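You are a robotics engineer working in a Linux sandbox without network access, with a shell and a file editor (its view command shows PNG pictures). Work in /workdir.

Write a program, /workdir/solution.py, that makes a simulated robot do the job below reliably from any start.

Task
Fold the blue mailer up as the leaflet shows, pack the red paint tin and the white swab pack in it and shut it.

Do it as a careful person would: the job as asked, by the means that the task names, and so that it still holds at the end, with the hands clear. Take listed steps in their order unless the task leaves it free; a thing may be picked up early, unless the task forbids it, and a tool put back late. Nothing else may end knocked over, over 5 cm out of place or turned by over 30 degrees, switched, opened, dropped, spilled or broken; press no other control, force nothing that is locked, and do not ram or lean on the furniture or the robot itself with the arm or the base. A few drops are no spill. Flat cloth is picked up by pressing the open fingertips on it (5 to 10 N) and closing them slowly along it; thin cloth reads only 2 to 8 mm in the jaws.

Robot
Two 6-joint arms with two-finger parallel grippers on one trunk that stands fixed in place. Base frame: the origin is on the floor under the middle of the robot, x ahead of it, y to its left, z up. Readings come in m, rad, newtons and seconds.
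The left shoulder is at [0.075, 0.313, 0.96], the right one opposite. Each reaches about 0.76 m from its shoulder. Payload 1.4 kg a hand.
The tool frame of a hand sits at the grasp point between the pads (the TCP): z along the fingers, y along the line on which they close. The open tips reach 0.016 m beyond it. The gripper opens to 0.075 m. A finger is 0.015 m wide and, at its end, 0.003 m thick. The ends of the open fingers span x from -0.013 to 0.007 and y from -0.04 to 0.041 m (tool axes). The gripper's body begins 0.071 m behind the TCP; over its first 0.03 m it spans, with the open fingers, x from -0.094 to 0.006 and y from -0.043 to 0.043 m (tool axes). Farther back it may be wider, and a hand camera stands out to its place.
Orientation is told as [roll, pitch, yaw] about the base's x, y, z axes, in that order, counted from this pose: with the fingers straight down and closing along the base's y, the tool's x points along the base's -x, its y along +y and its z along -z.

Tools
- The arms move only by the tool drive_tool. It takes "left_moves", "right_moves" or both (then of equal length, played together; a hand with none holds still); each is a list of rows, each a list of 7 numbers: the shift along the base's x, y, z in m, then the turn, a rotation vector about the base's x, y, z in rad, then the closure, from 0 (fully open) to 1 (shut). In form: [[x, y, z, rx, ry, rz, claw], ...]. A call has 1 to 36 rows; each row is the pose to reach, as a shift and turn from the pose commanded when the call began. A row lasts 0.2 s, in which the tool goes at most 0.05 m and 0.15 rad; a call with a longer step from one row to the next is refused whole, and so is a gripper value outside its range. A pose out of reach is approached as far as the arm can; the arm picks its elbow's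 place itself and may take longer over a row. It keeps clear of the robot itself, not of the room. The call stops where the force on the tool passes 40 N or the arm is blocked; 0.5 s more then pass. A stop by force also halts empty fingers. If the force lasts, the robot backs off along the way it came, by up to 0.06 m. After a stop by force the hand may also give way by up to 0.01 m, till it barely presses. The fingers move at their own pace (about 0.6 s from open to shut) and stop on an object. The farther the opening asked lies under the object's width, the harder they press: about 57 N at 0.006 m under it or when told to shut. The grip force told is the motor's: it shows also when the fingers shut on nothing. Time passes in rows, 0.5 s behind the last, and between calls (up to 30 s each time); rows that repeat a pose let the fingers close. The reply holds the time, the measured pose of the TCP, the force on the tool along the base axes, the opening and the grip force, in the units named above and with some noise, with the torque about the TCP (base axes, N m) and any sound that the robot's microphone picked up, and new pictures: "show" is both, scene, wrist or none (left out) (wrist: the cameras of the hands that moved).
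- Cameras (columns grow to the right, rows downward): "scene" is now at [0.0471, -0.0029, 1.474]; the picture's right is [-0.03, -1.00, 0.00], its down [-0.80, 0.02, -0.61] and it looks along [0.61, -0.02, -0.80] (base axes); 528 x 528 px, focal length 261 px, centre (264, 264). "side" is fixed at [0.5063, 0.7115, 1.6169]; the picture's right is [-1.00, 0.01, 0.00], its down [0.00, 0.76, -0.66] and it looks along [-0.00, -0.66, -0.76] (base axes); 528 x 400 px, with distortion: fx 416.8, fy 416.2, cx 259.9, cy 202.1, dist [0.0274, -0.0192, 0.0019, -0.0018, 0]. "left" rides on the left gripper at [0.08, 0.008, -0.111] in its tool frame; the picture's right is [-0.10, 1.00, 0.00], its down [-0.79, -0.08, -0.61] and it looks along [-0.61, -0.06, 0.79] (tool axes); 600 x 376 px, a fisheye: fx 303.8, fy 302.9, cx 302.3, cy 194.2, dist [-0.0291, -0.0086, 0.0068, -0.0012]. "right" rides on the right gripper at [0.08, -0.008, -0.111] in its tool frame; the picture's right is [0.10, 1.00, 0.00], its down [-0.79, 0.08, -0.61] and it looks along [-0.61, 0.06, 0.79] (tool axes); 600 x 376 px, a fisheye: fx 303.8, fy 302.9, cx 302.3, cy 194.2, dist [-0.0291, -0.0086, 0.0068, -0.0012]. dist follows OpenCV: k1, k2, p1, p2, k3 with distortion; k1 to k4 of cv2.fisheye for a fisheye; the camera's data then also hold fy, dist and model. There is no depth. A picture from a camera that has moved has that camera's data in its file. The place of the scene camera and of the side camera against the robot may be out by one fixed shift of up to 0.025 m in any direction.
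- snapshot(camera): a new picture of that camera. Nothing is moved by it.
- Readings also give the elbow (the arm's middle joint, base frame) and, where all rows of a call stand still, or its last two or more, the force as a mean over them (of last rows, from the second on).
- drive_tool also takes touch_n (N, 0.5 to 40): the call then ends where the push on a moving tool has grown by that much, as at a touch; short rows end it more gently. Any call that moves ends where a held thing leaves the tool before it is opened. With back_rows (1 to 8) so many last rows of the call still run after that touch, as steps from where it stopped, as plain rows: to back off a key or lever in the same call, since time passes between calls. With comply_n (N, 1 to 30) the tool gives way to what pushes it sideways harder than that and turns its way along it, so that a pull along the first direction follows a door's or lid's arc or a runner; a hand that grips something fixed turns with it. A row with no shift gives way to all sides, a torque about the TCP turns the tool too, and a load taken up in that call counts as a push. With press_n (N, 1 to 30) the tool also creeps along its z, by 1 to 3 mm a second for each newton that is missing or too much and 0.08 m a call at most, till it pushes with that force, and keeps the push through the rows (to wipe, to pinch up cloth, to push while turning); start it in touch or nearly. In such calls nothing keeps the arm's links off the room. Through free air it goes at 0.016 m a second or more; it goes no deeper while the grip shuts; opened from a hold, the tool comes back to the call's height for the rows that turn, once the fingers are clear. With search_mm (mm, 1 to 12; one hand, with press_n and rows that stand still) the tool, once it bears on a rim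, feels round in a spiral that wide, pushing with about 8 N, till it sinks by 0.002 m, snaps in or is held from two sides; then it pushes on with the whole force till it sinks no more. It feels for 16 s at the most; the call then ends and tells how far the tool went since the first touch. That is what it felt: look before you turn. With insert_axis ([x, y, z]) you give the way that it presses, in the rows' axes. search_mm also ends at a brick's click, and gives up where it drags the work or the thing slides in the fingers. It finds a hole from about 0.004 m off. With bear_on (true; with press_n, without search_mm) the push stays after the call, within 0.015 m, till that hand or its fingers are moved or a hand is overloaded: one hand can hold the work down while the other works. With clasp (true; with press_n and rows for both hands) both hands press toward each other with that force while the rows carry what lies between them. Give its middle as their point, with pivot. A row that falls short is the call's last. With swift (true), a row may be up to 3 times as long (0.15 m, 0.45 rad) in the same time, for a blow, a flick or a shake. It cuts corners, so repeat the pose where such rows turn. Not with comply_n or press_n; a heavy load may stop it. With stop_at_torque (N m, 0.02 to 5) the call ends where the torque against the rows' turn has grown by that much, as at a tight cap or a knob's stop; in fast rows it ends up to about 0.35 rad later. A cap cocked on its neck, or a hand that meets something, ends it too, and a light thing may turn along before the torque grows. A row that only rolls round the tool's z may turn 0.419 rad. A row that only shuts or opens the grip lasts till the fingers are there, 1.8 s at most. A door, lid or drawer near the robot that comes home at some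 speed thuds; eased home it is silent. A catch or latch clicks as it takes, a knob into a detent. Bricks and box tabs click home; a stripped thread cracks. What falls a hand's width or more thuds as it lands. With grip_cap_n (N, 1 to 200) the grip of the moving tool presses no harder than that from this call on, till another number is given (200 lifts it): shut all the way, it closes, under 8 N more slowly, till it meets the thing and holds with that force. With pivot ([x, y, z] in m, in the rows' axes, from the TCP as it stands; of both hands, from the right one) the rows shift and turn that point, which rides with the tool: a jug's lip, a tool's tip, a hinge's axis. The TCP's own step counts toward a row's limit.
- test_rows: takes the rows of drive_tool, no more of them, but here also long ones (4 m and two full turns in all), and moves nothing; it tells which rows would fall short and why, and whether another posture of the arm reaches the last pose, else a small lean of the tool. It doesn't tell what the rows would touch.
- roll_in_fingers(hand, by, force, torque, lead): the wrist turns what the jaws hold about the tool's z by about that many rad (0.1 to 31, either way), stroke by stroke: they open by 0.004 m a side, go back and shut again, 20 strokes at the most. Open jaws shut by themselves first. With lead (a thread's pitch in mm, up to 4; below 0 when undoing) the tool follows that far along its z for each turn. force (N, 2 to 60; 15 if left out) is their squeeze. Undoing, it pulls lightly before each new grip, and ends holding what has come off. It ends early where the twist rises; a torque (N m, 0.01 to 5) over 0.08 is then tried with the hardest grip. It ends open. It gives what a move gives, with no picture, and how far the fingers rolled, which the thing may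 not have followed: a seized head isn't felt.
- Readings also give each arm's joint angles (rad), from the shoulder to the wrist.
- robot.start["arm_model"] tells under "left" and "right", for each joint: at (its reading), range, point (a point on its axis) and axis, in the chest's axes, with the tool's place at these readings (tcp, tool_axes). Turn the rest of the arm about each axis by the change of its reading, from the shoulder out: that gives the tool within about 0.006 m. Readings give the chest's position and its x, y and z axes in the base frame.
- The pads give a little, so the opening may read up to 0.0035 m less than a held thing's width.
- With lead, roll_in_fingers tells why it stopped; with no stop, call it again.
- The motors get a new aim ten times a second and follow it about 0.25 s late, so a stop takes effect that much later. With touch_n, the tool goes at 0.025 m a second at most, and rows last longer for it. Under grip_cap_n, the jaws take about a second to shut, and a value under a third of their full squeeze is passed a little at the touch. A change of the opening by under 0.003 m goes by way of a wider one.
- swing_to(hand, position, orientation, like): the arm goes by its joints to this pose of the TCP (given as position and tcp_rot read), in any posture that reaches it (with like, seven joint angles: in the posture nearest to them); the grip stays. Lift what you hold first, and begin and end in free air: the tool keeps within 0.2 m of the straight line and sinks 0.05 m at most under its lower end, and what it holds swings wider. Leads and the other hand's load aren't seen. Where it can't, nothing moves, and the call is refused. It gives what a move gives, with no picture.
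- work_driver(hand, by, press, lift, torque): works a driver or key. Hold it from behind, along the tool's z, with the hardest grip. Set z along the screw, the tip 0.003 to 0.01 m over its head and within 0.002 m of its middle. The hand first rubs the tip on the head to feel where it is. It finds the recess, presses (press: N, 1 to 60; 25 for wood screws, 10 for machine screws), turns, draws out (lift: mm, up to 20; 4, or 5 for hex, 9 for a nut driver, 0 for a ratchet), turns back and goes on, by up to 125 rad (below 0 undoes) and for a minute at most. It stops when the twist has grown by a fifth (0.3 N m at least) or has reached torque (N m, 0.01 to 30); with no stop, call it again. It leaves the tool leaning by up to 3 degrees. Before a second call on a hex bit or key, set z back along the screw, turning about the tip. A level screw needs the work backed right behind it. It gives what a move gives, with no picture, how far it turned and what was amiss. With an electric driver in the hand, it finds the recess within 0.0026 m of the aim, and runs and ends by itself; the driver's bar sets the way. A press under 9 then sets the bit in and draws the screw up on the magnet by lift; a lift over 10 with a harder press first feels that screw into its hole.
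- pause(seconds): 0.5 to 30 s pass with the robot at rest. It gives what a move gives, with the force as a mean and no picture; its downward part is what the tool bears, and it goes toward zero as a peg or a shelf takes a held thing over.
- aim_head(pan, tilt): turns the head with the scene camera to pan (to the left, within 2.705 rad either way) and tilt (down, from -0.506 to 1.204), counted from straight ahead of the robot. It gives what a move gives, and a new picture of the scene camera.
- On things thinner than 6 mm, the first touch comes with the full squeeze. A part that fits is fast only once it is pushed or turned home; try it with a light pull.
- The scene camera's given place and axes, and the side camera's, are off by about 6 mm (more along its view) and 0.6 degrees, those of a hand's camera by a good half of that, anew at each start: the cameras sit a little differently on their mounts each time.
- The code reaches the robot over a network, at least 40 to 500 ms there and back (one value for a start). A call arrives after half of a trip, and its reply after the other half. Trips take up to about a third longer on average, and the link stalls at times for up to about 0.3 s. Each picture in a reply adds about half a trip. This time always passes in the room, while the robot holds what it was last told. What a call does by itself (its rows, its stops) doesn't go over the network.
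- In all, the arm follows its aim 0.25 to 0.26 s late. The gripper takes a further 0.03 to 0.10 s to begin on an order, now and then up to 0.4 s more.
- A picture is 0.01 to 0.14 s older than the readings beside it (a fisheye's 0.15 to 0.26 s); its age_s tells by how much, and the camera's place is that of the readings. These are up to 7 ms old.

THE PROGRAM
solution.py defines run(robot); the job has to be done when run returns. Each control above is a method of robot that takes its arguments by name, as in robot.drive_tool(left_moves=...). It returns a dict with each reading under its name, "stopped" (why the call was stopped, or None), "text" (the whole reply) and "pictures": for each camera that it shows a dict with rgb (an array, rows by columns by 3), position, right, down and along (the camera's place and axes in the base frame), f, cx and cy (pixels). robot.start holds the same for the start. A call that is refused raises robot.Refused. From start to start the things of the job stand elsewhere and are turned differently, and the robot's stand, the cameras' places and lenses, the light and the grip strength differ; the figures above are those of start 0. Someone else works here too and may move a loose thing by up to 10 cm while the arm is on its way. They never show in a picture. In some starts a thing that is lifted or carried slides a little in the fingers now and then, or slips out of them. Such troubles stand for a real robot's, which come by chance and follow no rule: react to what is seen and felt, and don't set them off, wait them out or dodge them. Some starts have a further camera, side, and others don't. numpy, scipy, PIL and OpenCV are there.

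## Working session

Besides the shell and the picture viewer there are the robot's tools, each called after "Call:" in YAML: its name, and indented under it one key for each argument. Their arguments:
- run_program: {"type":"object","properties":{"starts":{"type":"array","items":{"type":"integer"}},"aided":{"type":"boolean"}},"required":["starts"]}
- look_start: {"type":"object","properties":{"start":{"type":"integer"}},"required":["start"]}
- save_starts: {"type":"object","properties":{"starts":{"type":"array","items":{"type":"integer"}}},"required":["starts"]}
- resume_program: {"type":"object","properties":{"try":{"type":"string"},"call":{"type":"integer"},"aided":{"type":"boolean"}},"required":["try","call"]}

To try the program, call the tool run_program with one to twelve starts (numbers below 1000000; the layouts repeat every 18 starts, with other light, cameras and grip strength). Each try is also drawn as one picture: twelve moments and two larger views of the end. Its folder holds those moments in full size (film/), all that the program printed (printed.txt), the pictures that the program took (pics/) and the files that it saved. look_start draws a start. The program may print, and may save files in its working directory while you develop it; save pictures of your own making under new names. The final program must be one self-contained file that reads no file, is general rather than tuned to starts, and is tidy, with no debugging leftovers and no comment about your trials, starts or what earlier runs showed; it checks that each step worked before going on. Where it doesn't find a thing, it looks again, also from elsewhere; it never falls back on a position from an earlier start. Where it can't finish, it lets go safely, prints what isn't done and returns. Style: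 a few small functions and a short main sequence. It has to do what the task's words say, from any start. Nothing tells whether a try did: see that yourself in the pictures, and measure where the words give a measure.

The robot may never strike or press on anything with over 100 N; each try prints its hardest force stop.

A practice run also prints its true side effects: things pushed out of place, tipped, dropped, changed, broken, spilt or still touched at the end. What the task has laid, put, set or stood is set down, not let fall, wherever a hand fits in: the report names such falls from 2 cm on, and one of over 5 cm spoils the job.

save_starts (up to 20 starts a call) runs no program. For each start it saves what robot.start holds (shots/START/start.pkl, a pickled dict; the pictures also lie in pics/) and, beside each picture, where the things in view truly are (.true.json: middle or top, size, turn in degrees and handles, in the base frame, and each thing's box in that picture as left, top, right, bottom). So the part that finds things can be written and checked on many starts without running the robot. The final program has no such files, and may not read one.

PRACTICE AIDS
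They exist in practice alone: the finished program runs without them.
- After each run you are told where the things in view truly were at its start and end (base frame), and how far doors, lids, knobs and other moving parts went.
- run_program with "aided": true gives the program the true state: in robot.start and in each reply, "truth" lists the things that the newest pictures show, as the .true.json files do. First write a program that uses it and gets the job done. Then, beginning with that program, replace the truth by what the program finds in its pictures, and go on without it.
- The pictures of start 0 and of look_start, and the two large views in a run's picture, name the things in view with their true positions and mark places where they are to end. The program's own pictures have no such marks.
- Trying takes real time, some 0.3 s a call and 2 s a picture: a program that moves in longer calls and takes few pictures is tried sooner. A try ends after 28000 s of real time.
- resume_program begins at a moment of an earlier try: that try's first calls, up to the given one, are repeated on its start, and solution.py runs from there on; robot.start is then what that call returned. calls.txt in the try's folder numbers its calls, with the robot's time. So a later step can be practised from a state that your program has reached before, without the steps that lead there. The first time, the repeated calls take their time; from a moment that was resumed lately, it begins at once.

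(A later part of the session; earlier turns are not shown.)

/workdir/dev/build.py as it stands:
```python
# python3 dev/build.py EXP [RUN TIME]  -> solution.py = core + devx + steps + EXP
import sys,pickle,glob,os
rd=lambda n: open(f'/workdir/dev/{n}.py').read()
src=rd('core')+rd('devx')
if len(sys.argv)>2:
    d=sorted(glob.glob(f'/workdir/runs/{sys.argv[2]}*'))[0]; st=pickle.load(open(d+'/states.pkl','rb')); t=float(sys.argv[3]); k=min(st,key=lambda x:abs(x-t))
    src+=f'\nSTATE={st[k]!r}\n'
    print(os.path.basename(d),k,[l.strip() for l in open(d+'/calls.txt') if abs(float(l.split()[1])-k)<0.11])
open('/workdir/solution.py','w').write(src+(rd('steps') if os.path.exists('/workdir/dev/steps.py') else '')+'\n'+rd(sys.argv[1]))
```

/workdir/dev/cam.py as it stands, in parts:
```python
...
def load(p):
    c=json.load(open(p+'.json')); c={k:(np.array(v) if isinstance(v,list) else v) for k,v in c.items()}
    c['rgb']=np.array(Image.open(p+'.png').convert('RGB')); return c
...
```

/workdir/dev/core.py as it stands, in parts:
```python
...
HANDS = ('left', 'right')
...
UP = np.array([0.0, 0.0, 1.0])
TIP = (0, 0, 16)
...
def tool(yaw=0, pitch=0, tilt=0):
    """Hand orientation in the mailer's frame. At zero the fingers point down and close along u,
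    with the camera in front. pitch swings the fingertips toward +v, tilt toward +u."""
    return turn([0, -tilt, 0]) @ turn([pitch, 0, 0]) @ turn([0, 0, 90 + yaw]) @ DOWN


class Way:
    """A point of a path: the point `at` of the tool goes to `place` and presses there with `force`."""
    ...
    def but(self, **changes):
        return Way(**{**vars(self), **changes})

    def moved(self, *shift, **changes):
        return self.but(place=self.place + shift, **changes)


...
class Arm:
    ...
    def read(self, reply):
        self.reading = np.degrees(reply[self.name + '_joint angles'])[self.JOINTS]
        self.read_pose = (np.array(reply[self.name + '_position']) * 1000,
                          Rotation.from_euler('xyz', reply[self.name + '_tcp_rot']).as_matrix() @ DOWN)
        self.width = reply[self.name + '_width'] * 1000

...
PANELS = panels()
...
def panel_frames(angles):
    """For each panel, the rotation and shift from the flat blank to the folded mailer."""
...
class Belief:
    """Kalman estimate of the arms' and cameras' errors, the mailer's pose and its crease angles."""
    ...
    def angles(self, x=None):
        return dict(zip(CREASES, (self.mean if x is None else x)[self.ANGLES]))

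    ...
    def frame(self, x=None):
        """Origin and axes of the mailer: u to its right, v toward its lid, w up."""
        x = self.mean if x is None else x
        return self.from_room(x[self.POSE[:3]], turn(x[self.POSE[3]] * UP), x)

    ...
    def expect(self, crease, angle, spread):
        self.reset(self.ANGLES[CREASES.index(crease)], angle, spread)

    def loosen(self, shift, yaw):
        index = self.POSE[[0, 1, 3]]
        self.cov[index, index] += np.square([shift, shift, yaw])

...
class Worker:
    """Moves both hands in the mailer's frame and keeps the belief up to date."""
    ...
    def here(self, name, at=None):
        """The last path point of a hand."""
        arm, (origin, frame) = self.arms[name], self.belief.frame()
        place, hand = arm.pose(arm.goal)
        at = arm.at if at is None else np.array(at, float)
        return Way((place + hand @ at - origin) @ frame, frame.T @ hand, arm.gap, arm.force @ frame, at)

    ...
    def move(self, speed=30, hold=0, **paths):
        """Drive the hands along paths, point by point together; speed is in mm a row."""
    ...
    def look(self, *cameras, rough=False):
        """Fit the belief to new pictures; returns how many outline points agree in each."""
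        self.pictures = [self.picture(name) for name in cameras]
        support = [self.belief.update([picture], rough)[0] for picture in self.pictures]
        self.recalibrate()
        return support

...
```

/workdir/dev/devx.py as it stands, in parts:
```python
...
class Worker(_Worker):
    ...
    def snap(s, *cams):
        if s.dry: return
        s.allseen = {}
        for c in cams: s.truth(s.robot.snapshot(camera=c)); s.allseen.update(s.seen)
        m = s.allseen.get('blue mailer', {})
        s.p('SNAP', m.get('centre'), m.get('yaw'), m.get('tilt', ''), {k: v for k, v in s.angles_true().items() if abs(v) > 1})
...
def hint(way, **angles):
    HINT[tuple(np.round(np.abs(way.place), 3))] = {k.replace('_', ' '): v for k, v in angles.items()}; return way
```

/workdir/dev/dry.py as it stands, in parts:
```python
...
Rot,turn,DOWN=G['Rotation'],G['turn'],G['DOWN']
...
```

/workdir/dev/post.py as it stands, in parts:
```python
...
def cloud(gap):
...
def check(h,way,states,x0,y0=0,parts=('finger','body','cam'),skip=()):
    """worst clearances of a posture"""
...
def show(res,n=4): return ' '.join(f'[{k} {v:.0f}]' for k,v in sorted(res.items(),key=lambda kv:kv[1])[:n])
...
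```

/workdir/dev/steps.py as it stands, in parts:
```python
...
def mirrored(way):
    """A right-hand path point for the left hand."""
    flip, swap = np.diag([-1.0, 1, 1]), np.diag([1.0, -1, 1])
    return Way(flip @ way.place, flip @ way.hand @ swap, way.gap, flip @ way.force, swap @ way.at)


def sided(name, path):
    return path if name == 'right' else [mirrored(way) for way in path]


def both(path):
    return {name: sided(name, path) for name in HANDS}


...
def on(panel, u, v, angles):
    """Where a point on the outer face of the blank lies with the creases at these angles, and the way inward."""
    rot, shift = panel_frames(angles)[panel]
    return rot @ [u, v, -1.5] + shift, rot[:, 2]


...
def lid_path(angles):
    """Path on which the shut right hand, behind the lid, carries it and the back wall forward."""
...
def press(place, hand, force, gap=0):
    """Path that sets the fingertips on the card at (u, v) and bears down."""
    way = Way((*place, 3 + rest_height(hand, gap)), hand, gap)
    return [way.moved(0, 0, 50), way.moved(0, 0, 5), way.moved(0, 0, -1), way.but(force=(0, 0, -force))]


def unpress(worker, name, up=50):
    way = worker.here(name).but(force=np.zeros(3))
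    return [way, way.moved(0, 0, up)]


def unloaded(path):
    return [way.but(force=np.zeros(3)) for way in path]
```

View /workdir/start0/pics/000_scene.png

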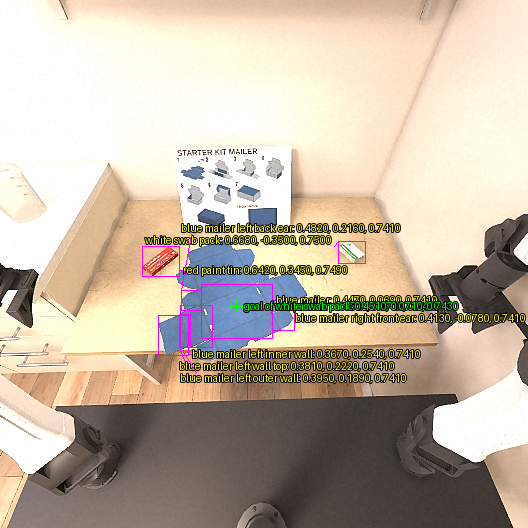

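View /workdir/runs/035_start10/film.png

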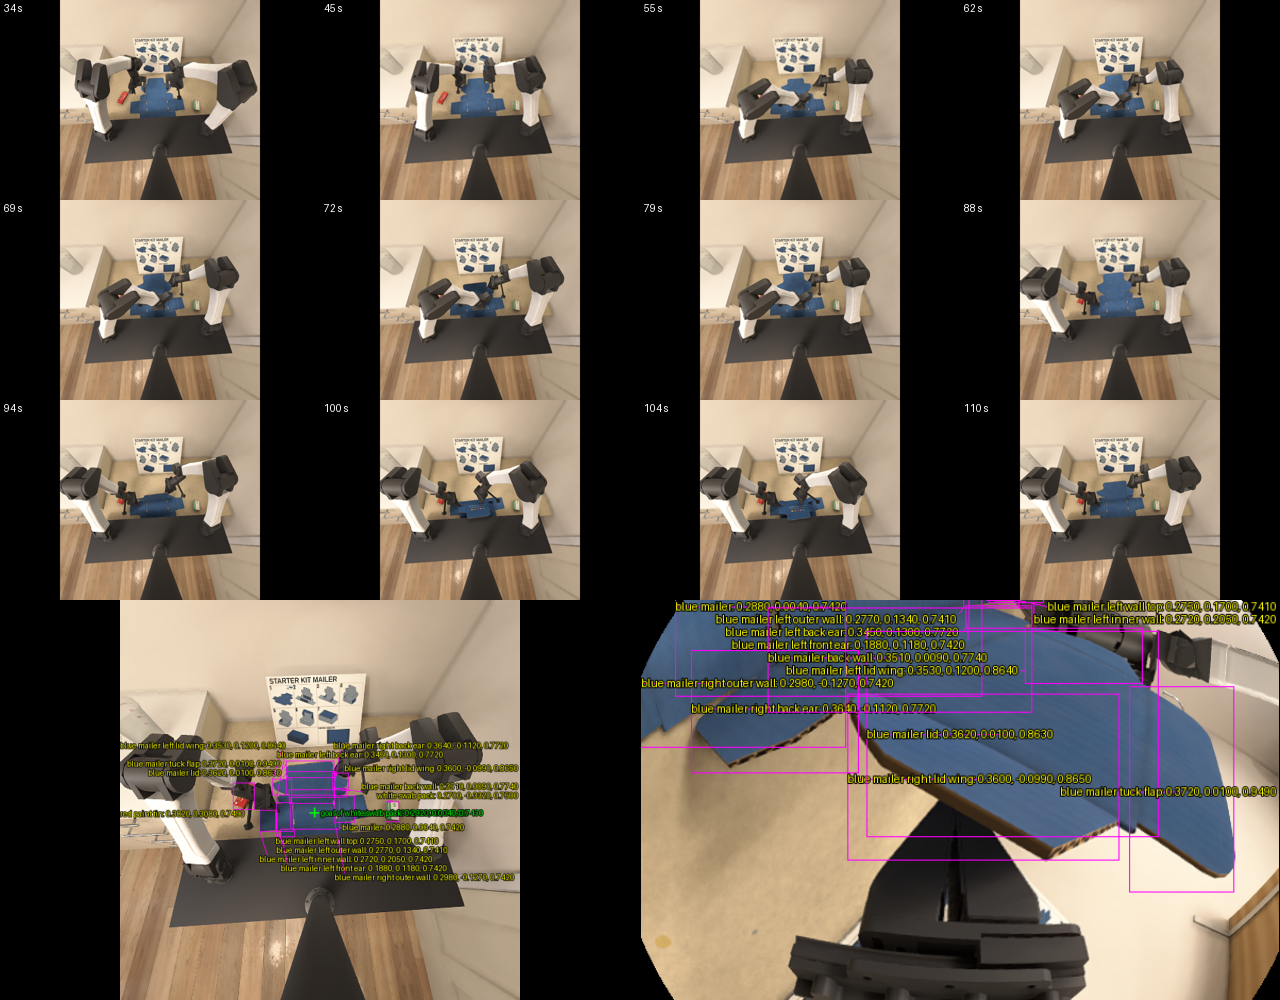

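```bash
cd /workdir; cat runs/035_start10/out.txt | cut -c1-250 | tail -45; cat runs/035_start10/printed.txt | tail -20; python3 -c "
import json
T=json.load(open('shots/10/pics/000_scene.true.json'))
print(json.dumps(T)[:3500])"
```

```text
t=54.9 l at [-24.1 -13.6   3. ] err [ 0.7 -3.7 -1.1] F [  0.3   0.9 -26. ] w0.0 
t=54.9 r at [151.  190.9   2.6] err [ 1.   0.7 -0.5] F [-0.2  2.3 -1.1] w0.0 
t=58.7 r at [ 77.7 192.3   3. ] err [ 5.7  2.1 -1.2] F [-5.1  3.9 -1.3] w0.0 
SNAP [0.287, 0.002, 0.741] -87.0 0 {'right wing': 54.8, 'back': 3.3}
t=61.1 r at [ 72.4 196.3  29.3] err [ 8.5  9.9 -0. ] F [-2.9  0.8  1.6] w0.0 
SNAP [0.288, 0.003, 0.741] -86.0 0 {'right wing': 46.3, 'lid': 4.6, 'back': 12.0}
t=64.3 r at [ 73.1 174.2  65.6] err [ 9.2 11.4 -2.8] F [-5.  -5.2  2.9] w0.0 
SNAP [0.288, 0.003, 0.741] -86.0 0 {'right wing': 45.0, 'lid': 7.0, 'back': 30.3}
t=67.5 r at [ 69.3 136.6  93.1] err [ 6.   7.9 -2.7] F [-5.  -7.4  1.6] w0.0 
SNAP [0.289, 0.003, 0.741] -85.0 0 {'right wing': 38.0, 'back': 54.9, 'lid': 6.4}
t=70.8 r at [ 62.7  88.2 106.5] err [ 0.8 -0.5 -2.6] F [-1.3 -3.9 -1.2] w0.0 
SNAP [0.289, 0.003, 0.741] -85.0 0 {'right wing': 26.8, 'back': 81.5, 'lid': 6.3}
t=74.1 r at [ 53.   53.4 108.9] err [-4.9  4.2  1.5] F [-1.4 -0.1 -0.6] w0.0 
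SNAP [0.289, 0.003, 0.741] -85.0 0 {'right wing': 26.8, 'lid': 3.5, 'back': 98.7}
t=78.9 r at [ 64.1 163.6  68.5] err [0.1 0.8 0.2] F [ 0.3  2.8 -1.8] w0.0 
SNAP [0.289, 0.003, 0.741] -85.0 0 {'right wing': 27.9, 'back': 52.2, 'lid': 1.4}
t=87.9 l at [-153.5   19.4    3.4] err [-1.5 -0.8 -1.5] F [  0.4   0.8 -23.2] w0.0 
t=89.0 l at [-154.3   19.3    2.7] err [-2.4 -0.9 -2.3] F [ -0.4  -0.1 -27. ] w0.0 
t=92.4 r at [ 53.4  47.2 108.5] err [-4.5 -1.9  1. ] F [-0.6  2.2 -1. ] w0.0 
SNAP [0.288, 0.004, 0.742] -85.0 0 {'left top': 1.2, 'right wing': 26.9, 'left back ear': -1.5, 'lid': 3.1, 'back': 102.5, 'left front ear': 1.3}
t=95.6 r at [29.8 16.9 80.5] err [-3.4 -4.6 -0.5] F [-0.1  0.6  0. ] w0.0 
SNAP [0.288, 0.004, 0.742] -85.0 0 {'left top': 1.2, 'left back ear': -1.4, 'lid': 3.2, 'right wing': 26.9, 'back': 124.0, 'left front ear': 1.3}
t=99.0 r at [17.   1.9 61.5] err [ 0.5 -0.5  4.2] F [-1.7 -6.  -3. ] w0.0 
SNAP [0.288, 0.004, 0.741] -85.0 0 {'left top': 1.2, 'left back ear': -5.2, 'lid': 6.7, 'back': 138.2, 'right wing': 26.9, 'right back ear': -5.1, 'left front ear': 1.3}
t=102.3 r at [17.3 -4.2 55.1] err [ 7.5  6.2 22.4] F [ -6.4  -3.2 -16.2] w0.0 
SNAP [0.288, 0.004, 0.741] -85.0 0 {'left top': 1.2, 'left back ear': -19.9, 'lid': 3.2, 'back': 145.8, 'right wing': 26.9, 'right back ear': -19.9, 'left front ear': 1.3}
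t=108.2 r at [ 63.2 111.  103.6] err [ 0.6  1.9 -0.7] F [-0.9 -0.2 -1.5] w0.0 
SNAP [0.288, 0.004, 0.742] -85.0 0 {'left top': 1.2, 'right wing': 26.8, 'left back ear': -7.4, 'right back ear': -7.4, 'lid': 1.4, 'left front ear': 1.3, 'back': 82.1, 'tuck': -1.2}
{"time_s": 0.0, "things": [{"name": "blue mailer", "centre": [0.344, -0.004, 0.741], "size": [0.196, 0.118, 0.003], "yaw": -76.0, "tilt": 0, "foot_top_z": [0.74, 0.743], "box": [226, 242, 291, 288]}, {"name": "red paint tin", "centre": [0.382, 0.308, 0.749], "size": [0.12, 0.052, 0.019], "yaw": 156.0, "tilt": 0, "foot_top_z": [0.74, 0.759], "box": [149, 240, 181, 276]}, {"name": "blue mailer inside", "top": [0.348, -0.003, 0.743], "size": [0.152, 0.091], "yaw": -76.0}, {"name": "white swab pack", "centre": [0.27, -0.332, 0.75], "size": [0.082, 0.05, 0.02], "yaw": -10.0, "tilt": 0, "foot_top_z": [0.74, 0.76], "box": [350, 266, 368, 292]}, {"name": "blue mailer right wall top", "centre": [0.385, -0.166, 0.741], "moves": "turns", "axis": [-0.97, -0.25, 0.0], "pivot": [0.384, -0.163, 0.741], "now": 0.0, "shut_open": [90.0, 0.0], "box": [297, 238, 311, 266]}, {"name": "blue mailer right inner wall", "centre": [0.394, -0.2, 0.741], "handles": [[0.4, -0.224, 0.741]], "moves": "turns", "axis": [-0.97, -0.25, 0.0], "pivot": [0.386, -0.169, 0.741], "now": 0.0, "shut_open": [90.0, 0.0], "box": [299, 234, 327, 265]}, {"name": "blue mailer right outer wall", "centre": [0.376, -0.131, 0.741], "moves": "turns", "axis": [-0.97, -0.25, 0.0], "pivot": [0.368, -0.1, 0.741], "now": -0.0, "shut_open": [90.0, 0.0], "box": [280, 237, 310, 272]}, {"name": "blue mailer right front ear", "centre": [0.287, -0.144, 0.741], "handles": [[0.295, -0.163, 0.741]], "moves": "turns", "axis": [-0.97, -0.25, 0.0], "pivot": [0.278, -0.119, 0.741], "now":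 -0.0, "shut_open": [90.0, 0.0], "box": [291, 269, 311, 289]}, {"name": "blue mailer right back ear", "centre": [0.461, -0.1, 0.741], "handles": [[0.463, -0.121, 0.741]], "moves": "turns", "axis": [-0.97, -0.25, 0.0], "pivot": [0.457, -0.074, 0.741], "now": 0.0, "shut_open": [90.0, 0.0], "box": [273, 226, 292, 242]}, {"name": "blue mailer left front ear", "centre": [0.227, 0.091, 0.741], "handles": [[0.226, 0.112, 0.741]], "moves": "turns", "axis": [0.97, 0.25, 0.0], "pivot": [0.231, 0.065, 0.741], "now": -0.0, "shut_open": [90.0, 0.0], "box": [220, 289, 240, 309]}, {"name": "blue mailer left outer wall", "centre": [0.312, 0.123, 0.741], "moves": "turns", "axis": [0.97, 0.25, 0.0], "pivot": [0.32, 0.091, 0.741], "now": -0.0, "shut_open": [90.0, 0.0], "box": [208, 257, 235, 295]}, {"name": "blue mailer left wall top", "centre": [0.303, 0.157, 0.741], "moves": "turns", "axis": [0.97, 0.25, 0.0], "pivot": [0.304, 0.154, 0.741], "now": 0.0, "shut_open": [90.0, 0.0], "box": [207, 265, 215, 294]}, {"name": "blue mailer front wall", "centre": [0.256, -0.027, 0.741], "moves": "turns", "axis": [-0.25, 0.97, 0.0], "pivot": [0.287, -0.019, 0.741], "now": 0.0, "shut_open": [90.0, 0.0], "box": [235, 272, 297, 307]}, {"name": "blue mailer left inner wall", "centre": [0.294, 0.192, 0.741], "handles": [[0.288, 0.215, 0.741]], "moves": "turns", "axis": [0.97, 0.25, 0.0], "pivot": [0.302, 0.161, 0.741], "now": 0.0, "shut_open": [90.0, 0.0], "box": [187, 268, 213, 299]}, {"name": "blue mailer left back ear", "centre": [0.402, 0.135, 0.741], "handles": [[0.393, 0.154, 0.741]], "moves": "turns", "axis": [0.97, 0.25, 0.0], "pivot": [0.41, 0.11, 0.741], "now": 0.0, "shut_open": [90.0, 0.0], "box": [208, 242, 226, 260]}, {"name": "blue mailer back wall", "centre": [0.433, 0.018, 0.741], "moves":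 "turns", "axis": [0.25, -0.97, 0.0], "pivot": [0.401, 0.01, 0.741], "now": -0.0, "shut_open": [90.0, 0.0], "box": [222, 228, 278, 257]}]}
```

```bash
cd /workdir; cat >> dev/steps.py <<'EOF'
def finger_points(gap):
    """Points on the two fingers, in the tool's frame."""
    depths = [-55, -37, -12, 16]
    return np.array([(x, s * (gap / 2 + y), z) for z in range(16, -55, -2) for s in (-1, 1)
                     for x in np.linspace(np.interp(z, depths, [-94, -55, -30, -9]), 6, 7)
                     for y in (0, np.interp(z, depths, [27, 17, 8, 3]))])


def against(panel, u, v, angles, hand, push=0, face=1):
    """Path point at which the shut fingers, their tips at (u, v), lie against a panel's outer face (inner: -1)."""
    rot = panel_frames(angles)[panel][0]
    place, inward = on(panel, u, v, angles)
    points = (finger_points(0) - TIP) @ hand.T @ rot + [u, v, 0]
    outline = np.array(PANELS[panel][3], np.float32)
    depth = max(face * w for a, b, w in points if cv2.pointPolygonTest(outline, (a, b), False) >= 0)
    return hint(Way(place + (1.5 - face * (1.5 + depth)) * inward, hand, 0, face * push * inward), **angles)


def blend(angle, knots, *rows):
    return [np.interp(angle, knots, row) for row in rows]


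ASIDE = Way((205, 0, 110), tool(75, 20, -15))


def shove(worker, x):
    """Push the mailer away from the robot by the foot of its back wall."""
    belief, index = worker.belief, Belief.POSE[[0, 1, 3]]
    way = Way((72, 55, 12), tool(90, 30, -10))
    worker.move(**both([way.moved(20, -35, 50), way.moved(0, -10, 0)]))
    *now, yaw = belief.mean[index]
    shift, paths = turn(-yaw * UP) @ [x - now[0], -now[1], 0], {name: [] for name in HANDS}
    for share in np.linspace(0, 1, 4):
        part = turn(share * (-90 - yaw) * UP)
        for name, (push,) in both([way]).items():
            paths[name].append(push.but(place=part @ push.place + share * shift, hand=part @ push.hand))
    worker.move(speed=(5, 12), **paths)
    belief.mean[index] = x, 0, -90
    belief.loosen(8, 2)
    worker.move(speed=(10, 30), **both([way.moved(0, -20, 10), ASIDE]))


def tip_back(worker, name):
    """Path on which a hand, pushing the upright tuck flap, tips the mailer back on the foot of its back wall."""
    hand = tool(-90, 65, 0)
    way = against('tuck', -40, 255, worker.belief.angles(), hand, face=-1)
    return sided(name, [mirrored(way.moved(*shift)) for shift in ((-60, -90, -10), (0, -15, 0), (0, 50, -10))])


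def front_path(angles):
    path = []
    for angle in angles:
        u, along, pitch, tilt, push = blend(angle, (10, 30, 60, 90, 115, 140), (35, 38, 50, 60, 55, 50), (-102, -105, -108, -108, -108, -108),
                                            (40, 42, 42, 40, 30, 20), (0, 0, -8, -15, -15, -15), (3, 5, 4, 3, 3, 3))
        path.append(against('front', u, along, {'front': angle}, tool(90, pitch, tilt), push))
    return path


EOF
cat > dev/e10.py <<'EOF'
def run(robot):
    w=Worker(robot); B=w.belief
    if w.dry:
        B.expect('right wing',27,5); B.expect('back',82,1)
        w.move(left=press((-152,20), tool(0,0,38), 22), right=lid_path([70]))
    B.expect('back',82,6); B.loosen(3,3)
    for c in ('lid','left back ear','right back ear'): B.expect(c,0,4)
    w.move(left=unpress(w,'left')+[mirrored(ASIDE)], right=[w.here('right').moved(110,15,20), ASIDE.but(hand=tool(20,10,-40)).moved(0,40,20), ASIDE], hold=1)
    w.look('left','right','scene',rough=True)
    shove(w, 450)
    w.look('left','right','scene',rough=True)
    under = Way((35,-100,5), tool(90,40,0))
    w.move(speed=(30,30,8), left=tip_back(w,'left'), right=[under.moved(90,-60,90), under.moved(0,-45,3)])
    w.snap('right','scene')
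    w.move(speed=8, right=[under]); w.snap('right','scene')
    w.move(speed=(10,30,30,10,4), left=tip_back(w,'left')[1::-1]+press((-25,-5), tool(-90,0,10), 22))
    w.snap('right','scene')
    path = front_path(range(20,91,10))
    for part in (path[:3], path[3:]):
        w.move(speed=8, right=part); w.snap('right','scene')
    w.move(speed=(10,10,30,10,4), left=unpress(w,'left',10)+press((-50,22), tool(-90,10,10), 22)[1:])
    path = front_path(range(100,141,10))
    for part in (path[:3], path[3:]):
        w.move(speed=8, right=part); w.snap('right','scene')
    w.move(speed=12, right=unloaded(front_path(range(130,60,-10)))); w.snap('right','scene')
EOF
python3 dev/build.py e10 035 108.2; python3 dev/dry.py 10 c x=290
```

```text
035_start10 108.2 ['63 108.2 s drive_tool']
time 50
leg 1 {'l': [-152, 20, 55], 'r': [63, 109, 104]} {'back': 70} [r tip/right wing -13] [r finger/right wing -11] [r tip/lid -11] [r finger/lid -6] [r body/right wing 3]
leg 8 {'l': [-92, 20, 62], 'r': [92, 20, 62]} {} [hands 16]
leg 9 {'l': [-72, 45, 12], 'r': [72, 45, 12]} {} [hands 0]
leg 10 {'l': [-72, 55, 12], 'r': [72, 55, 12]} {} [hands 0]
leg 11 {'l': [-72, 108, 12], 'r': [72, 108, 12]} {} [l tip/back -9] [l finger/back -13] [r tip/back -9] [r finger/back -13] [r body/right wing -13] [hands 0] [l finger/lid -13] [l finger/left wing -11] [l body/lid -13] [l body/left wing -12] [r finger/lid -13] [r finger/right wing -12] [r body/lid -13] [r cam/right wing -10]
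leg 12 {'l': [-72, 162, 12], 'r': [72, 162, 12]} {} [l finger/back -12] [l finger/lid -13] [l body/lid -13] [l body/left wing -13] [l cam/left wing -11] [r finger/back -12] [r finger/lid -13] [r body/lid -13] [r body/right wing -13] [r cam/right wing -13] [hands 0] [l finger/left wing 1] [l body/tuck -13] [l cam/lid -12] [r finger/right wing 1] [r body/tuck -13] [r cam/lid -12] [l body/back -4] [r body/back -4]
leg 13 {'l': [-72, 215, 12], 'r': [72, 215, 12]} {} [l body/lid -13] [l body/tuck -13] [l body/left wing -13] [r body/lid -13] [r body/tuck -13] [r body/right wing -9] [hands 0]
leg 14 {'l': [-72, 35, 22], 'r': [72, 35, 22]} {} [hands 0]
leg 15 {'l': [-205, 0, 110], 'r': [205, 0, 110]} {} [hands 20]
leg 16 {'l': [-100, -6, 186], 'r': [125, -160, 95]} {} [r plate 12]
leg 17 {'l': [-40, 69, 196], 'r': [35, -145, 8]} {} [r plate -41]
leg 18 {'l': [-40, 134, 186]} {} [r plate -41] [l tip/tuck -7] [l finger/tuck -12]
leg 19 {'r': [35, -100, 5]} {} [l finger/tuck -12] [r plate 4]
leg 20 {'l': [-40, 69, 196]} {} [l finger/tuck -12] [r plate 4] [l tip/tuck -7]
leg 21 {'l': [-100, -6, 186]} {} [r plate 4]
leg 22 {'l': [-25, -5, 54]} {} [r plate 4]
leg 23 {'l': [-25, -5, 9]} {} [r plate 4]
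leg 24 {'l': [-25, -5, 3]} {} [r plate 4]
leg 25 {'l': [-25, -5, 4]} {} [r plate 4]
leg 26 {'r': [36, -108, -3]} {'front': 20} [r tip/front -11] [r finger/front -0] [r plate -7] [r tip/table -5]
leg 27 {'r': [38, -106, 12]} {'front': 30} [r finger/front -0] [r plate -8]
leg 28 {'r': [42, -102, 24]} {'front': 40} [r finger/front 2] [r plate -3]
leg 29 {'r': [46, -96, 33]} {'front': 50} [r finger/front 5] [r plate 10]
leg 33 {'r': [60, -63, 50]} {'front': 90} [hands 24]
leg 34 {'l': [-25, -5, 4]} {} [r tip/front -7] [r finger/front 3] [hands 24]
leg 35 {'l': [-25, -5, 14]} {} [hands 26]
leg 39 {'r': [58, -54, 50]} {'front': 100} [hands 23]
leg 40 {'r': [56, -46, 49]} {'front': 110} [hands 8]
leg 41 {'r': [54, -38, 46]} {'front': 120} [hands 0]
leg 42 {'r': [52, -30, 42]} {'front': 130} [hands 2]
leg 43 {'r': [50, -24, 36]} {'front': 140} [hands 1]
leg 44 {'r': [52, -30, 42]} {'front': 130} [hands 2]
leg 45 {'r': [54, -38, 46]} {'front': 120} [hands 0]
leg 46 {'r': [56, -46, 49]} {'front': 110} [hands 8]
leg 47 {'r': [58, -54, 50]} {'front': 100} [hands 23]
```

```bash
cd /workdir/dev; cat > /tmp/q.py <<'EOF'
import sys; sys.path.insert(0,'/workdir/dev')
from post import *
FP=finger_points(0)-TIP
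out=[]
for yaw in range(-30,121,15):
  for pitch in range(20,51,5):
    for tilt in range(-60,1,10):
        H=tool(yaw,pitch,tilt); P=FP@H.T; h=3-P[:,2].min(); P=P+[0,0,h]
        d=[P[:,1].max()-P[P[:,2]>z,1].max() for z in (15,25,35)]
        way=Way((50,-123+d[2]-P[:,1].max(),h),H)
        res=check('right',way,[],450,parts=())
        C={k:v@H.T+way.place-H@way.at for k,v in cloud(0).items()}
        res['table']=min(C['body'][:,2].min(),C['cam'][:,2].min())-8
        if min(res.values())>-3: out.append((d[2],yaw,pitch,tilt,np.round(d),show(res,3)))
for o in sorted(out,key=lambda o:-o[0])[:14]: print(o[1:])
EOF
python3 /tmp/q.py
```

```text
(90, 35, 0, array([ 4.,  9., 13.]), '[plate 9] [table 39] [sing 97]')
(105, 30, -40, array([ 4.,  9., 12.]), '[plate 4] [table 12] [joint3 73]')
(90, 35, -10, array([ 3.,  7., 11.]), '[plate 7] [table 39] [sing 108]')
(105, 30, -30, array([ 4.,  8., 11.]), '[plate 9] [table 35] [joint3 105]')
(105, 30, -20, array([ 4.,  8., 11.]), '[plate 9] [table 40] [sing 129]')
(105, 30, -10, array([ 4.,  7., 11.]), '[plate 9] [table 45] [sing 117]')
(90, 30, 0, array([ 3.,  7., 10.]), '[plate 27] [table 47] [sing 106]')
(105, 30, 0, array([ 3.,  7., 10.]), '[plate 3] [table 37] [sing 105]')
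(120, 25, -50, array([ 3.,  8., 10.]), '[plate -2] [table -0] [joint3 42]')
(90, 35, -20, array([2., 6., 9.]), '[plate -2] [table 37] [sing 120]')
(120, 25, -40, array([3., 7., 9.]), '[plate 2] [table 26] [joint3 79]')
(90, 30, -10, array([3., 6., 9.]), '[plate 26] [table 46] [sing 118]')
(90, 35, -30, array([1., 4., 9.]), '[plate -3] [table 20] [joint3 96]')
(105, 25, -40, array([3., 7., 9.]), '[table 15] [plate 22] [joint3 86]')
```

```bash
cd /workdir; python3 - <<'EOF'
s=open('dev/steps.py').read()
s=s.replace("way = Way((72, 55, 12), tool(90, 30, -10))","way = Way((80, 55, 12), tool(90, 30, -25))")
s=s.replace("((-60, -90, -10), (0, -15, 0), (0, 50, -10))","((-60, -90, -10), (0, -15, 0), (0, 68, -17))")
i=s.index("def front_path"); 
s=s[:i]+'''def front_path(angles):
    path = []
    for angle in angles:
        u, pitch, tilt = blend(angle, (30, 90, 115, 140), (40, 40, 40, 40), (35, 30, 22, 10), (0, -10, -15, -15))
        path.append(against('front', u, -108, {'front': angle}, tool(90, pitch, tilt), 3))
    return path


def scoop(v, w, pitch, gap, force=(0, 0, 0)):
    """The open right hand, its lower finger a ramp for the front wall's edge."""
    return Way((50, v, w), tool(90, pitch, -5), gap, force, (0, gap / 2, 16))


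'''
open('dev/steps.py','w').write(s)
EOF
cat > dev/e10.py <<'EOF'
def run(robot):
    w=Worker(robot); B=w.belief
    if w.dry:
        B.expect('right wing',27,5); B.expect('back',82,1)
        w.move(left=press((-152,20), tool(0,0,38), 22), right=lid_path([70]))
    B.expect('back',82,6); B.loosen(3,3)
    for c in ('lid','left back ear','right back ear'): B.expect(c,0,4)
    w.move(left=unpress(w,'left')+[mirrored(ASIDE)], right=[w.here('right').moved(110,15,20), ASIDE.but(hand=tool(20,10,-40)).moved(0,40,20), ASIDE], hold=1)
    w.look('left','right','scene',rough=True)
    shove(w, 425)
    w.look('left','right','scene',rough=True)
    w.move(speed=(30,30,10), left=tip_back(w,'left'), right=[scoop(-140,100,25,62)])
    w.snap('right','scene')
    w.move(speed=(15,8), right=[scoop(-132,25,27,62), scoop(-105,12,35,58), scoop(-82,5,40,50)]); w.snap('right','scene')
    hold = press((-25,0), tool(-90,0,12), 22)
    w.move(speed=(15,30), left=tip_back(w,'left')[1::-1]+[hold[0].moved(0,0,10)])
    w.snap('right','scene')
    w.move(speed=(10,6,4), left=[hold[1].moved(0,0,18)]+hold[2:], right=[scoop(-82,5,40,50),scoop(-82,5,40,50,(0,3,2))])
    w.snap('right','scene')
    w.move(speed=6, right=[scoop(-78,20,38,40,(0,3,2)), scoop(-74,38,30,25,(0,3,1))])
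    w.snap('right','scene')
    w.move(speed=12, right=[scoop(-95,35,30,50), scoop(-135,70,25,50)])
    w.move(speed=(30,30,30,10,4), left=unpress(w,'left')+press((-152,20), tool(0,0,38), 22), right=[scoop(-135,70,25,0)])
    B.expect('front',35,10); w.look('right','scene')
EOF
python3 dev/build.py e10 035 108.2; python3 dev/dry.py 10 c x=290
```

```text
035_start10 108.2 ['63 108.2 s drive_tool']
time 48
leg 1 {'l': [-152, 20, 55], 'r': [63, 109, 104]} {'back': 70} [r tip/right wing -13] [r finger/right wing -11] [r tip/lid -11] [r finger/lid -6] [r body/right wing 3]
leg 10 {'l': [-80, 55, 12], 'r': [80, 55, 12]} {} [r body/right wing -1]
leg 11 {'l': [-80, 100, 12], 'r': [80, 100, 12]} {} [l tip/back -10] [l finger/back -13] [l finger/left back ear -12] [r tip/back -10] [r finger/back -13] [r finger/right back ear -12] [r finger/right wing -12] [r body/right wing -13] [l finger/lid -13] [l finger/left wing -12] [l body/lid -13] [l body/left wing -13] [r finger/lid -13] [r body/lid -13] [r cam/right wing 1]
leg 12 {'l': [-80, 145, 12], 'r': [80, 145, 12]} {} [l finger/back -13] [l finger/lid -13] [l finger/left back ear -13] [l finger/left wing -13] [l body/lid -13] [l body/left wing -13] [r finger/back -13] [r finger/lid -13] [r finger/right back ear -13] [r finger/right wing -12] [r body/lid -13] [r body/right wing -13] [r cam/right wing -13] [l cam/left wing -12] [l body/tuck -9] [l body/left back ear 1] [r body/tuck -9] [r body/right back ear 1] [l body/back 2] [r body/back 2]
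leg 13 {'l': [-80, 190, 12], 'r': [80, 190, 12]} {} [l body/back 0] [l body/lid -13] [l body/tuck -13] [l body/left back ear -3] [l body/left wing -13] [l cam/left wing -6] [r body/back 0] [r body/lid -13] [r body/tuck -13] [r body/right back ear -3] [r body/right wing -13]
leg 14 {'l': [-80, 35, 22], 'r': [80, 35, 22]} {} [r body/right wing 4]
leg 16 {'l': [-100, -6, 186], 'r': [50, -140, 100]} {} [hands 1]
leg 17 {'l': [-40, 69, 196]} {} [hands 0]
leg 18 {'l': [-40, 152, 179]} {} [hands 3] [l tip/tuck -12] [l finger/tuck -13] [l finger/lid 4]
leg 19 {'r': [50, -132, 25]} {} [l finger/lid 4] [l finger/tuck -11]
leg 20 {'r': [50, -105, 12]} {} [l finger/lid 4] [l finger/tuck -11]
leg 21 {'r': [50, -82, 5]} {} [l finger/lid 4] [l finger/tuck -11]
leg 22 {'l': [-40, 69, 196]} {} [l finger/tuck -13] [l tip/tuck -12]
leg 23 {'l': [-100, -6, 186]} {} [hands 8]
leg 24 {'l': [-25, 0, 64]} {} [hands 17]
leg 25 {'l': [-25, 0, 27], 'r': [50, -82, 5]} {} [hands 18]
leg 26 {'l': [-25, 0, 3], 'r': [50, -82, 5]} {} [hands 15]
leg 27 {'l': [-25, 0, 4]} {} [hands 15]
leg 28 {'r': [50, -78, 20]} {} [hands 15]
leg 29 {'r': [50, -74, 38]} {} [hands 13]
leg 30 {'r': [50, -95, 35]} {} [hands 11]
leg 31 {'r': [50, -135, 70]} {} [hands 17]
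leg 34 {'l': [-152, 20, 55]} {} [l body/lid -13] [l body/tuck -13] [l finger/lid -13] [l body/left wing -13] [l finger/left wing -13]
```

```bash
cd /workdir; python3 - <<'EOF'
s=open('dev/steps.py').read()
s=s.replace("way = Way((80, 55, 12), tool(90, 30, -25))","way = Way((80, 55, 12), tool(90, 35, -25))")
s=s.replace("way.moved(20, -35, 50), way.moved(0, -10, 0)","way.moved(20, -20, 50), way.moved(0, -10, 0)")
s=s.replace("hand = tool(-90, 65, 0)\n    way = against('tuck', -40, 255,","hand = tool(-90, 45, 55)\n    way = against('tuck', -45, 258,")
s=s.replace("((-60, -90, -10), (0, -15, 0)","((-50, -50, -10), (0, -15, 0)")
open('dev/steps.py','w').write(s)
s=open('dev/e10.py').read()
s=s.replace("unpress(w,'left')+press((-152,20), tool(0,0,38), 22)","unpress(w,'left')+press((-125,16), tool(-90,0,20), 22)")
s=s.replace("[hold[0].moved(0,0,10)]","[hold[0].moved(-25,0,15)]").replace("tool(-90,0,12)","tool(-90,0,17)")
open('dev/e10.py','w').write(s)
EOF
python3 dev/build.py e10 035 108.2; python3 dev/dry.py 10 c x=290 | grep -v "leg 1[123] "
```

```text
035_start10 108.2 ['63 108.2 s drive_tool']
time 45
leg 1 {'l': [-152, 20, 55], 'r': [63, 109, 104]} {'back': 70} [r tip/right wing -13] [r finger/right wing -11] [r tip/lid -11] [r finger/lid -6] [r body/right wing 3]
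leg 9 {'l': [-80, 45, 12], 'r': [80, 45, 12]} {} [l plate 4] [r plate 4] [hands 26]
leg 10 {'l': [-80, 55, 12], 'r': [80, 55, 12]} {} [l plate 14] [r plate 14] [hands 26]
leg 14 {'l': [-80, 35, 22], 'r': [80, 35, 22]} {} [hands 26]
leg 18 {'l': [-45, 151, 182]} {} [l tip/tuck -13] [l finger/tuck -13]
leg 19 {'r': [50, -132, 25]} {} [l finger/tuck -13]
leg 20 {'r': [50, -105, 12]} {} [l finger/tuck -13]
leg 21 {'r': [50, -82, 5]} {} [l finger/tuck -13]
leg 22 {'l': [-45, 68, 199]} {} [l finger/tuck -13] [l tip/tuck -13]
leg 25 {'l': [-25, 0, 28], 'r': [50, -82, 5]} {} [hands 19]
leg 26 {'l': [-25, 0, 4], 'r': [50, -82, 5]} {} [hands 16]
leg 27 {'l': [-25, 0, 5]} {} [hands 16]
leg 28 {'r': [50, -78, 20]} {} [hands 16]
leg 29 {'r': [50, -74, 38]} {} [hands 14]
leg 30 {'r': [50, -95, 35]} {} [hands 12]
leg 31 {'r': [50, -135, 70]} {} [hands 17]
leg 36 {'l': [-125, 16, 4]} {} [l body/left wing 5]
leg 37 {'l': [-125, 16, 5]} {} [l body/left wing 5]
```

Call:
resume_program:
  try: "035_start10"
  call: 63
  aided: true

```text
start 10: the program ran to its end; ended at 167 s after 29 calls; force stops 1, the hardest at 43 N; side effects: kit box left side is still touched; picture: runs/036_start10/film.png
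truly, at the start (base frame, m): blue mailer middle [0.344, -0.004, 0.741], turned -76.0 degrees; red paint tin middle [0.382, 0.308, 0.749], turned 156.0 degrees; blue mailer inside top [0.348, -0.003, 0.743], turned -76.0 degrees; white swab pack middle [0.27, -0.332, 0.75], turned -10.0 degrees; blue mailer right wall top middle [0.385, -0.166, 0.741], turned to 0.0 degrees (shut 90.0, open 0.0); blue mailer right inner wall middle [0.394, -0.2, 0.741], turned to 0.0 degrees (shut 90.0, open 0.0); blue mailer right outer wall middle [0.376, -0.131, 0.741], turned to -0.0 degrees (shut 90.0, open 0.0); blue mailer right front ear middle [0.287, -0.144, 0.741], turned to -0.0 degrees (shut 90.0, open 0.0); blue mailer right back ear middle [0.461, -0.1, 0.741], turned to 0.0 degrees (shut 90.0, open 0.0); blue mailer left front ear middle [0.227, 0.091, 0.741], turned to -0.0 degrees (shut 90.0, open 0.0); blue mailer left outer wall middle [0.312, 0.123, 0.741], turned to -0.0 degrees (shut 90.0, open 0.0); blue mailer left wall top middle [0.303, 0.157, 0.741], turned to 0.0 degrees (shut 90.0, open 0.0); blue mailer front wall middle [0.256, -0.027, 0.741], turned to 0.0 degrees (shut 90.0, open 0.0); blue mailer left inner wall middle [0.294, 0.192, 0.741], turned to 0.0 degrees (shut 90.0, open 0.0); blue mailer left back ear middle [0.402, 0.135, 0.741], turned to 0.0 degrees (shut 90.0, open 0.0); blue mailer back wall middle [0.433, 0.018, 0.741], turned to -0.0 degrees (shut 90.0, open 0.0)
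truly, at the end (base frame, m): blue mailer middle [0.416, 0.011, 0.742], turned -90.0 degrees; red paint tin middle [0.382, 0.308, 0.749], turned 156.0 degrees; blue mailer inside top [0.42, 0.011, 0.743], turned -90.0 degrees; white swab pack middle [0.27, -0.332, 0.75], turned -10.0 degrees; blue mailer left wall top middle [0.415, 0.178, 0.742], turned to 1.2 degrees (shut 90.0, open 0.0); blue mailer left outer wall middle [0.415, 0.142, 0.741], turned to -0.0 degrees (shut 90.0, open 0.0); blue mailer left inner wall middle [0.415, 0.213, 0.742], turned to -0.0 degrees (shut 90.0, open 0.0); blue mailer left front ear middle [0.325, 0.132, 0.742], turned to 1.0 degrees (shut 90.0, open 0.0); blue mailer left back ear middle [0.49, 0.132, 0.768], turned to -7.4 degrees (shut 90.0, open 0.0); blue mailer front wall middle [0.325, 0.01, 0.742], turned to 0.3 degrees (shut 90.0, open 0.0); blue mailer right front ear middle [0.327, -0.111, 0.742], turned to 0.0 degrees (shut 90.0, open 0.0); blue mailer left lid wing middle [0.527, 0.123, 0.853], turned to 0.1 degrees (shut 90.0, open 0.0); blue mailer back wall middle [0.489, 0.011, 0.771], turned to 64.8 degrees (shut 90.0, open 0.0); blue mailer right outer wall middle [0.417, -0.12, 0.742], turned to 0.2 degrees (shut 90.0, open 0.0); blue mailer right wall top middle [0.417, -0.156, 0.742], turned to 0.0 degrees (shut 90.0, open 0.0); blue mailer right inner wall middle [0.417, -0.191, 0.742], turned to 0.0 degrees (shut 90.0, open 0.0)
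truly, parts that move: blue mailer right wall top turns from 90 (shut) to 0 (open) degrees: 0 at the start, 0 to 0 on the way, 0 at the end; blue mailer right inner wall turns from 90 (shut) to 0 (open) degrees: 0 at the start, 0 to 0 on the way, 0 at the end; blue mailer right outer wall turns from 90 (shut) to 0 (open) degrees: -0 at the start, -0 to 0.2 on the way, 0.2 at the end; blue mailer right front ear turns from 90 (shut) to 0 (open) degrees: -0 at the start, -0 to -0 on the way, 0 at the end; blue mailer right back ear turns from 90 (shut) to 0 (open) degrees: 0 at the start, -19.9 to 0.3 on the way, -7.4 at the end; blue mailer left front ear turns from 90 (shut) to 0 (open) degrees: -0 at the start, -0 to 1.3 on the way, 1 at the end; blue mailer left outer wall turns from 90 (shut) to 0 (open) degrees: -0 at the start, -0.1 to -0 on the way, -0 at the end; blue mailer left wall top turns from 90 (shut) to 0 (open) degrees: 0 at the start, 0 to 1.2 on the way, 1.2 at the end
```

```bash
cd /workdir; cat $(ls -d runs/* | tail -1)/out.txt | cut -c1-260; python3 dev/mon.py last 4 0.65 scene@: right@2:8
```

```text
t=114.3 l at [-206.4   -0.   111. ] err [-1.3  0.1  1. ] F [-1.1 -2.1 -0.8] w0.0 
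t=114.3 r at [205.    0.8 111.1] err [0.1 0.6 1. ] F [ 0.5 -1.4 -0.9] w0.0 
LOOK ('left', 'right', 'scene') [124, 127, 166] [295.5   4.  740.4 -85.2] true [0.288, 0.004, 0.741] -85.0 back=81/? lid=3/? lbe=-7/-7.4 rbe=-6/-7.4 rw=20/26.8
t=121.7 l at [-79.6  44.7  12.6] err [ 0.6 -0.2  0.6] F [ 2.1 -0.1 -2.3] w0.0 
t=121.7 r at [81.1 44.6 10.7] err [ 1.3 -0.6 -1.5] F [-1.7  1.2 -3.1] w0.0 
t=125.8 l at [-60.3 189.   12.3] err [ 0.2 -1.1  0.4] F [ 1.1  3.6 -2.2] w0.0 
t=125.8 r at [ 96.9 177.4  13. ] err [-2.   0.4  0.8] F [ 0.3  3.  -1.3] w0.0 
t=128.6 l at [-205.9   -1.2  109.4] err [-0.8 -1.1 -0.5] F [-1.   0.2  3. ] w0.0 
t=128.6 r at [204.9   0.3 109.1] err [-0.1  0.  -1.1] F [0.4 0.4 1.6] w0.0 
LOOK ('left', 'right', 'scene') [126, 121, 189] [420.3   3.3 740.4 -90. ] true [0.412, 0.003, 0.741] -90.0 back=81/? lid=3/? lbe=-7/-7.4 rbe=-6/-7.4 rw=20/26.8
t=138.2 l at [-45.2 147.5 181.1] err [-0.2 -0.7 -1.1] F [ 1.4  3.9 -0.5] w0.0 
t=138.2 r at [  48.8 -141.    99.8] err [-1.  -1.2 -0.3] F [-1.5 -0.5  0.4] w62.4 
SNAP [0.413, 0.003, 0.746] -91.0 4 {'tuck': -1.2, 'back': 67.5, 'right wing': 26.8, 'left back ear': -7.4}
t=143.7 r at [ 50.8 -81.8   6.4] err [1.  0.1 1.2] F [ 0.7  1.  -3. ] w50.0 
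SNAP [0.422, 0.004, 0.742] -90.0 0 {'tuck': -1.2, 'back': 64.5, 'right back ear': -7.4, 'right wing': 26.8}
t=149.9 l at [-51.4  -1.3  69. ] err [-1.3 -1.2 -0.7] F [3.3 5.5 0.1] w0.0 
SNAP [0.422, 0.004, 0.741] -90.0 0 {'back': 64.5, 'left back ear': -7.4}
t=155.0 l at [-27.4  -4.1  -0.9] err [0. 0. 0.] F [  0.4   0.3 -17.6] w0.0 
t=155.0 r at [ 53.6 -50.4  30.1] err [0. 0. 0.] F [ 0.3 -0.3  1.6] w50.0 
   >>  ['left hand out of reach, approached as far as the arm can: row 13 (row 13: the arm would meet the other arm; short by 0.013 m and 0.035 rad)']
SNAP [0.423, 0.004, 0.741] -90.0 0 {'back': 64.5, 'left back ear': -7.4, 'right back ear': -7.4}
t=157.7 r at [ 53.2 -49.1  31.4] err [0. 0. 0.] F [1.  0.1 1.3] w47.0 
   >>  ['right hand out of reach, approached as far as the arm can: row 1 (row 1: the arm would meet the other arm; short by 0.014 m and 0.035 rad)']
SNAP [0.423, 0.004, 0.741] -90.0 0 {'back': 64.5, 'left back ear': -7.4, 'right back ear': -7.4}
t=160.4 r at [ 51.8 -48.2  36.2] err [0. 0. 0.] F [-0.6  0.6  1. ] w33.0 
   >>  ['right hand out of reach, approached as far as the arm can: row 1 (row 1: the arm would meet the other arm; short by 0.01 m and 0.052 rad)']
t=165.6 l at [-155.3  -21.9    2.2] err [0. 0. 0.] F [-0.8 -1.9 -4.9] w0.0 
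t=165.6 r at [  47.5 -130.3   76.9] err [0. 0. 0.] F [-1.8  0.6  0.7] w0.0 
   >> stopped in row 22 (left hand): the force on the tool passed its limit at 43 N (the readings are from after the stop); the commanded pose is now the measured one []
LOOK ('right', 'scene') [24, 47] [420.4   3.9 740.5 -90. ] true [0.416, 0.011, 0.742] -90.0 front=9/0.3 back=80/64.8 lid=4/? lbe=-7/-7.4 rbe=-6/? rw=20/?
```

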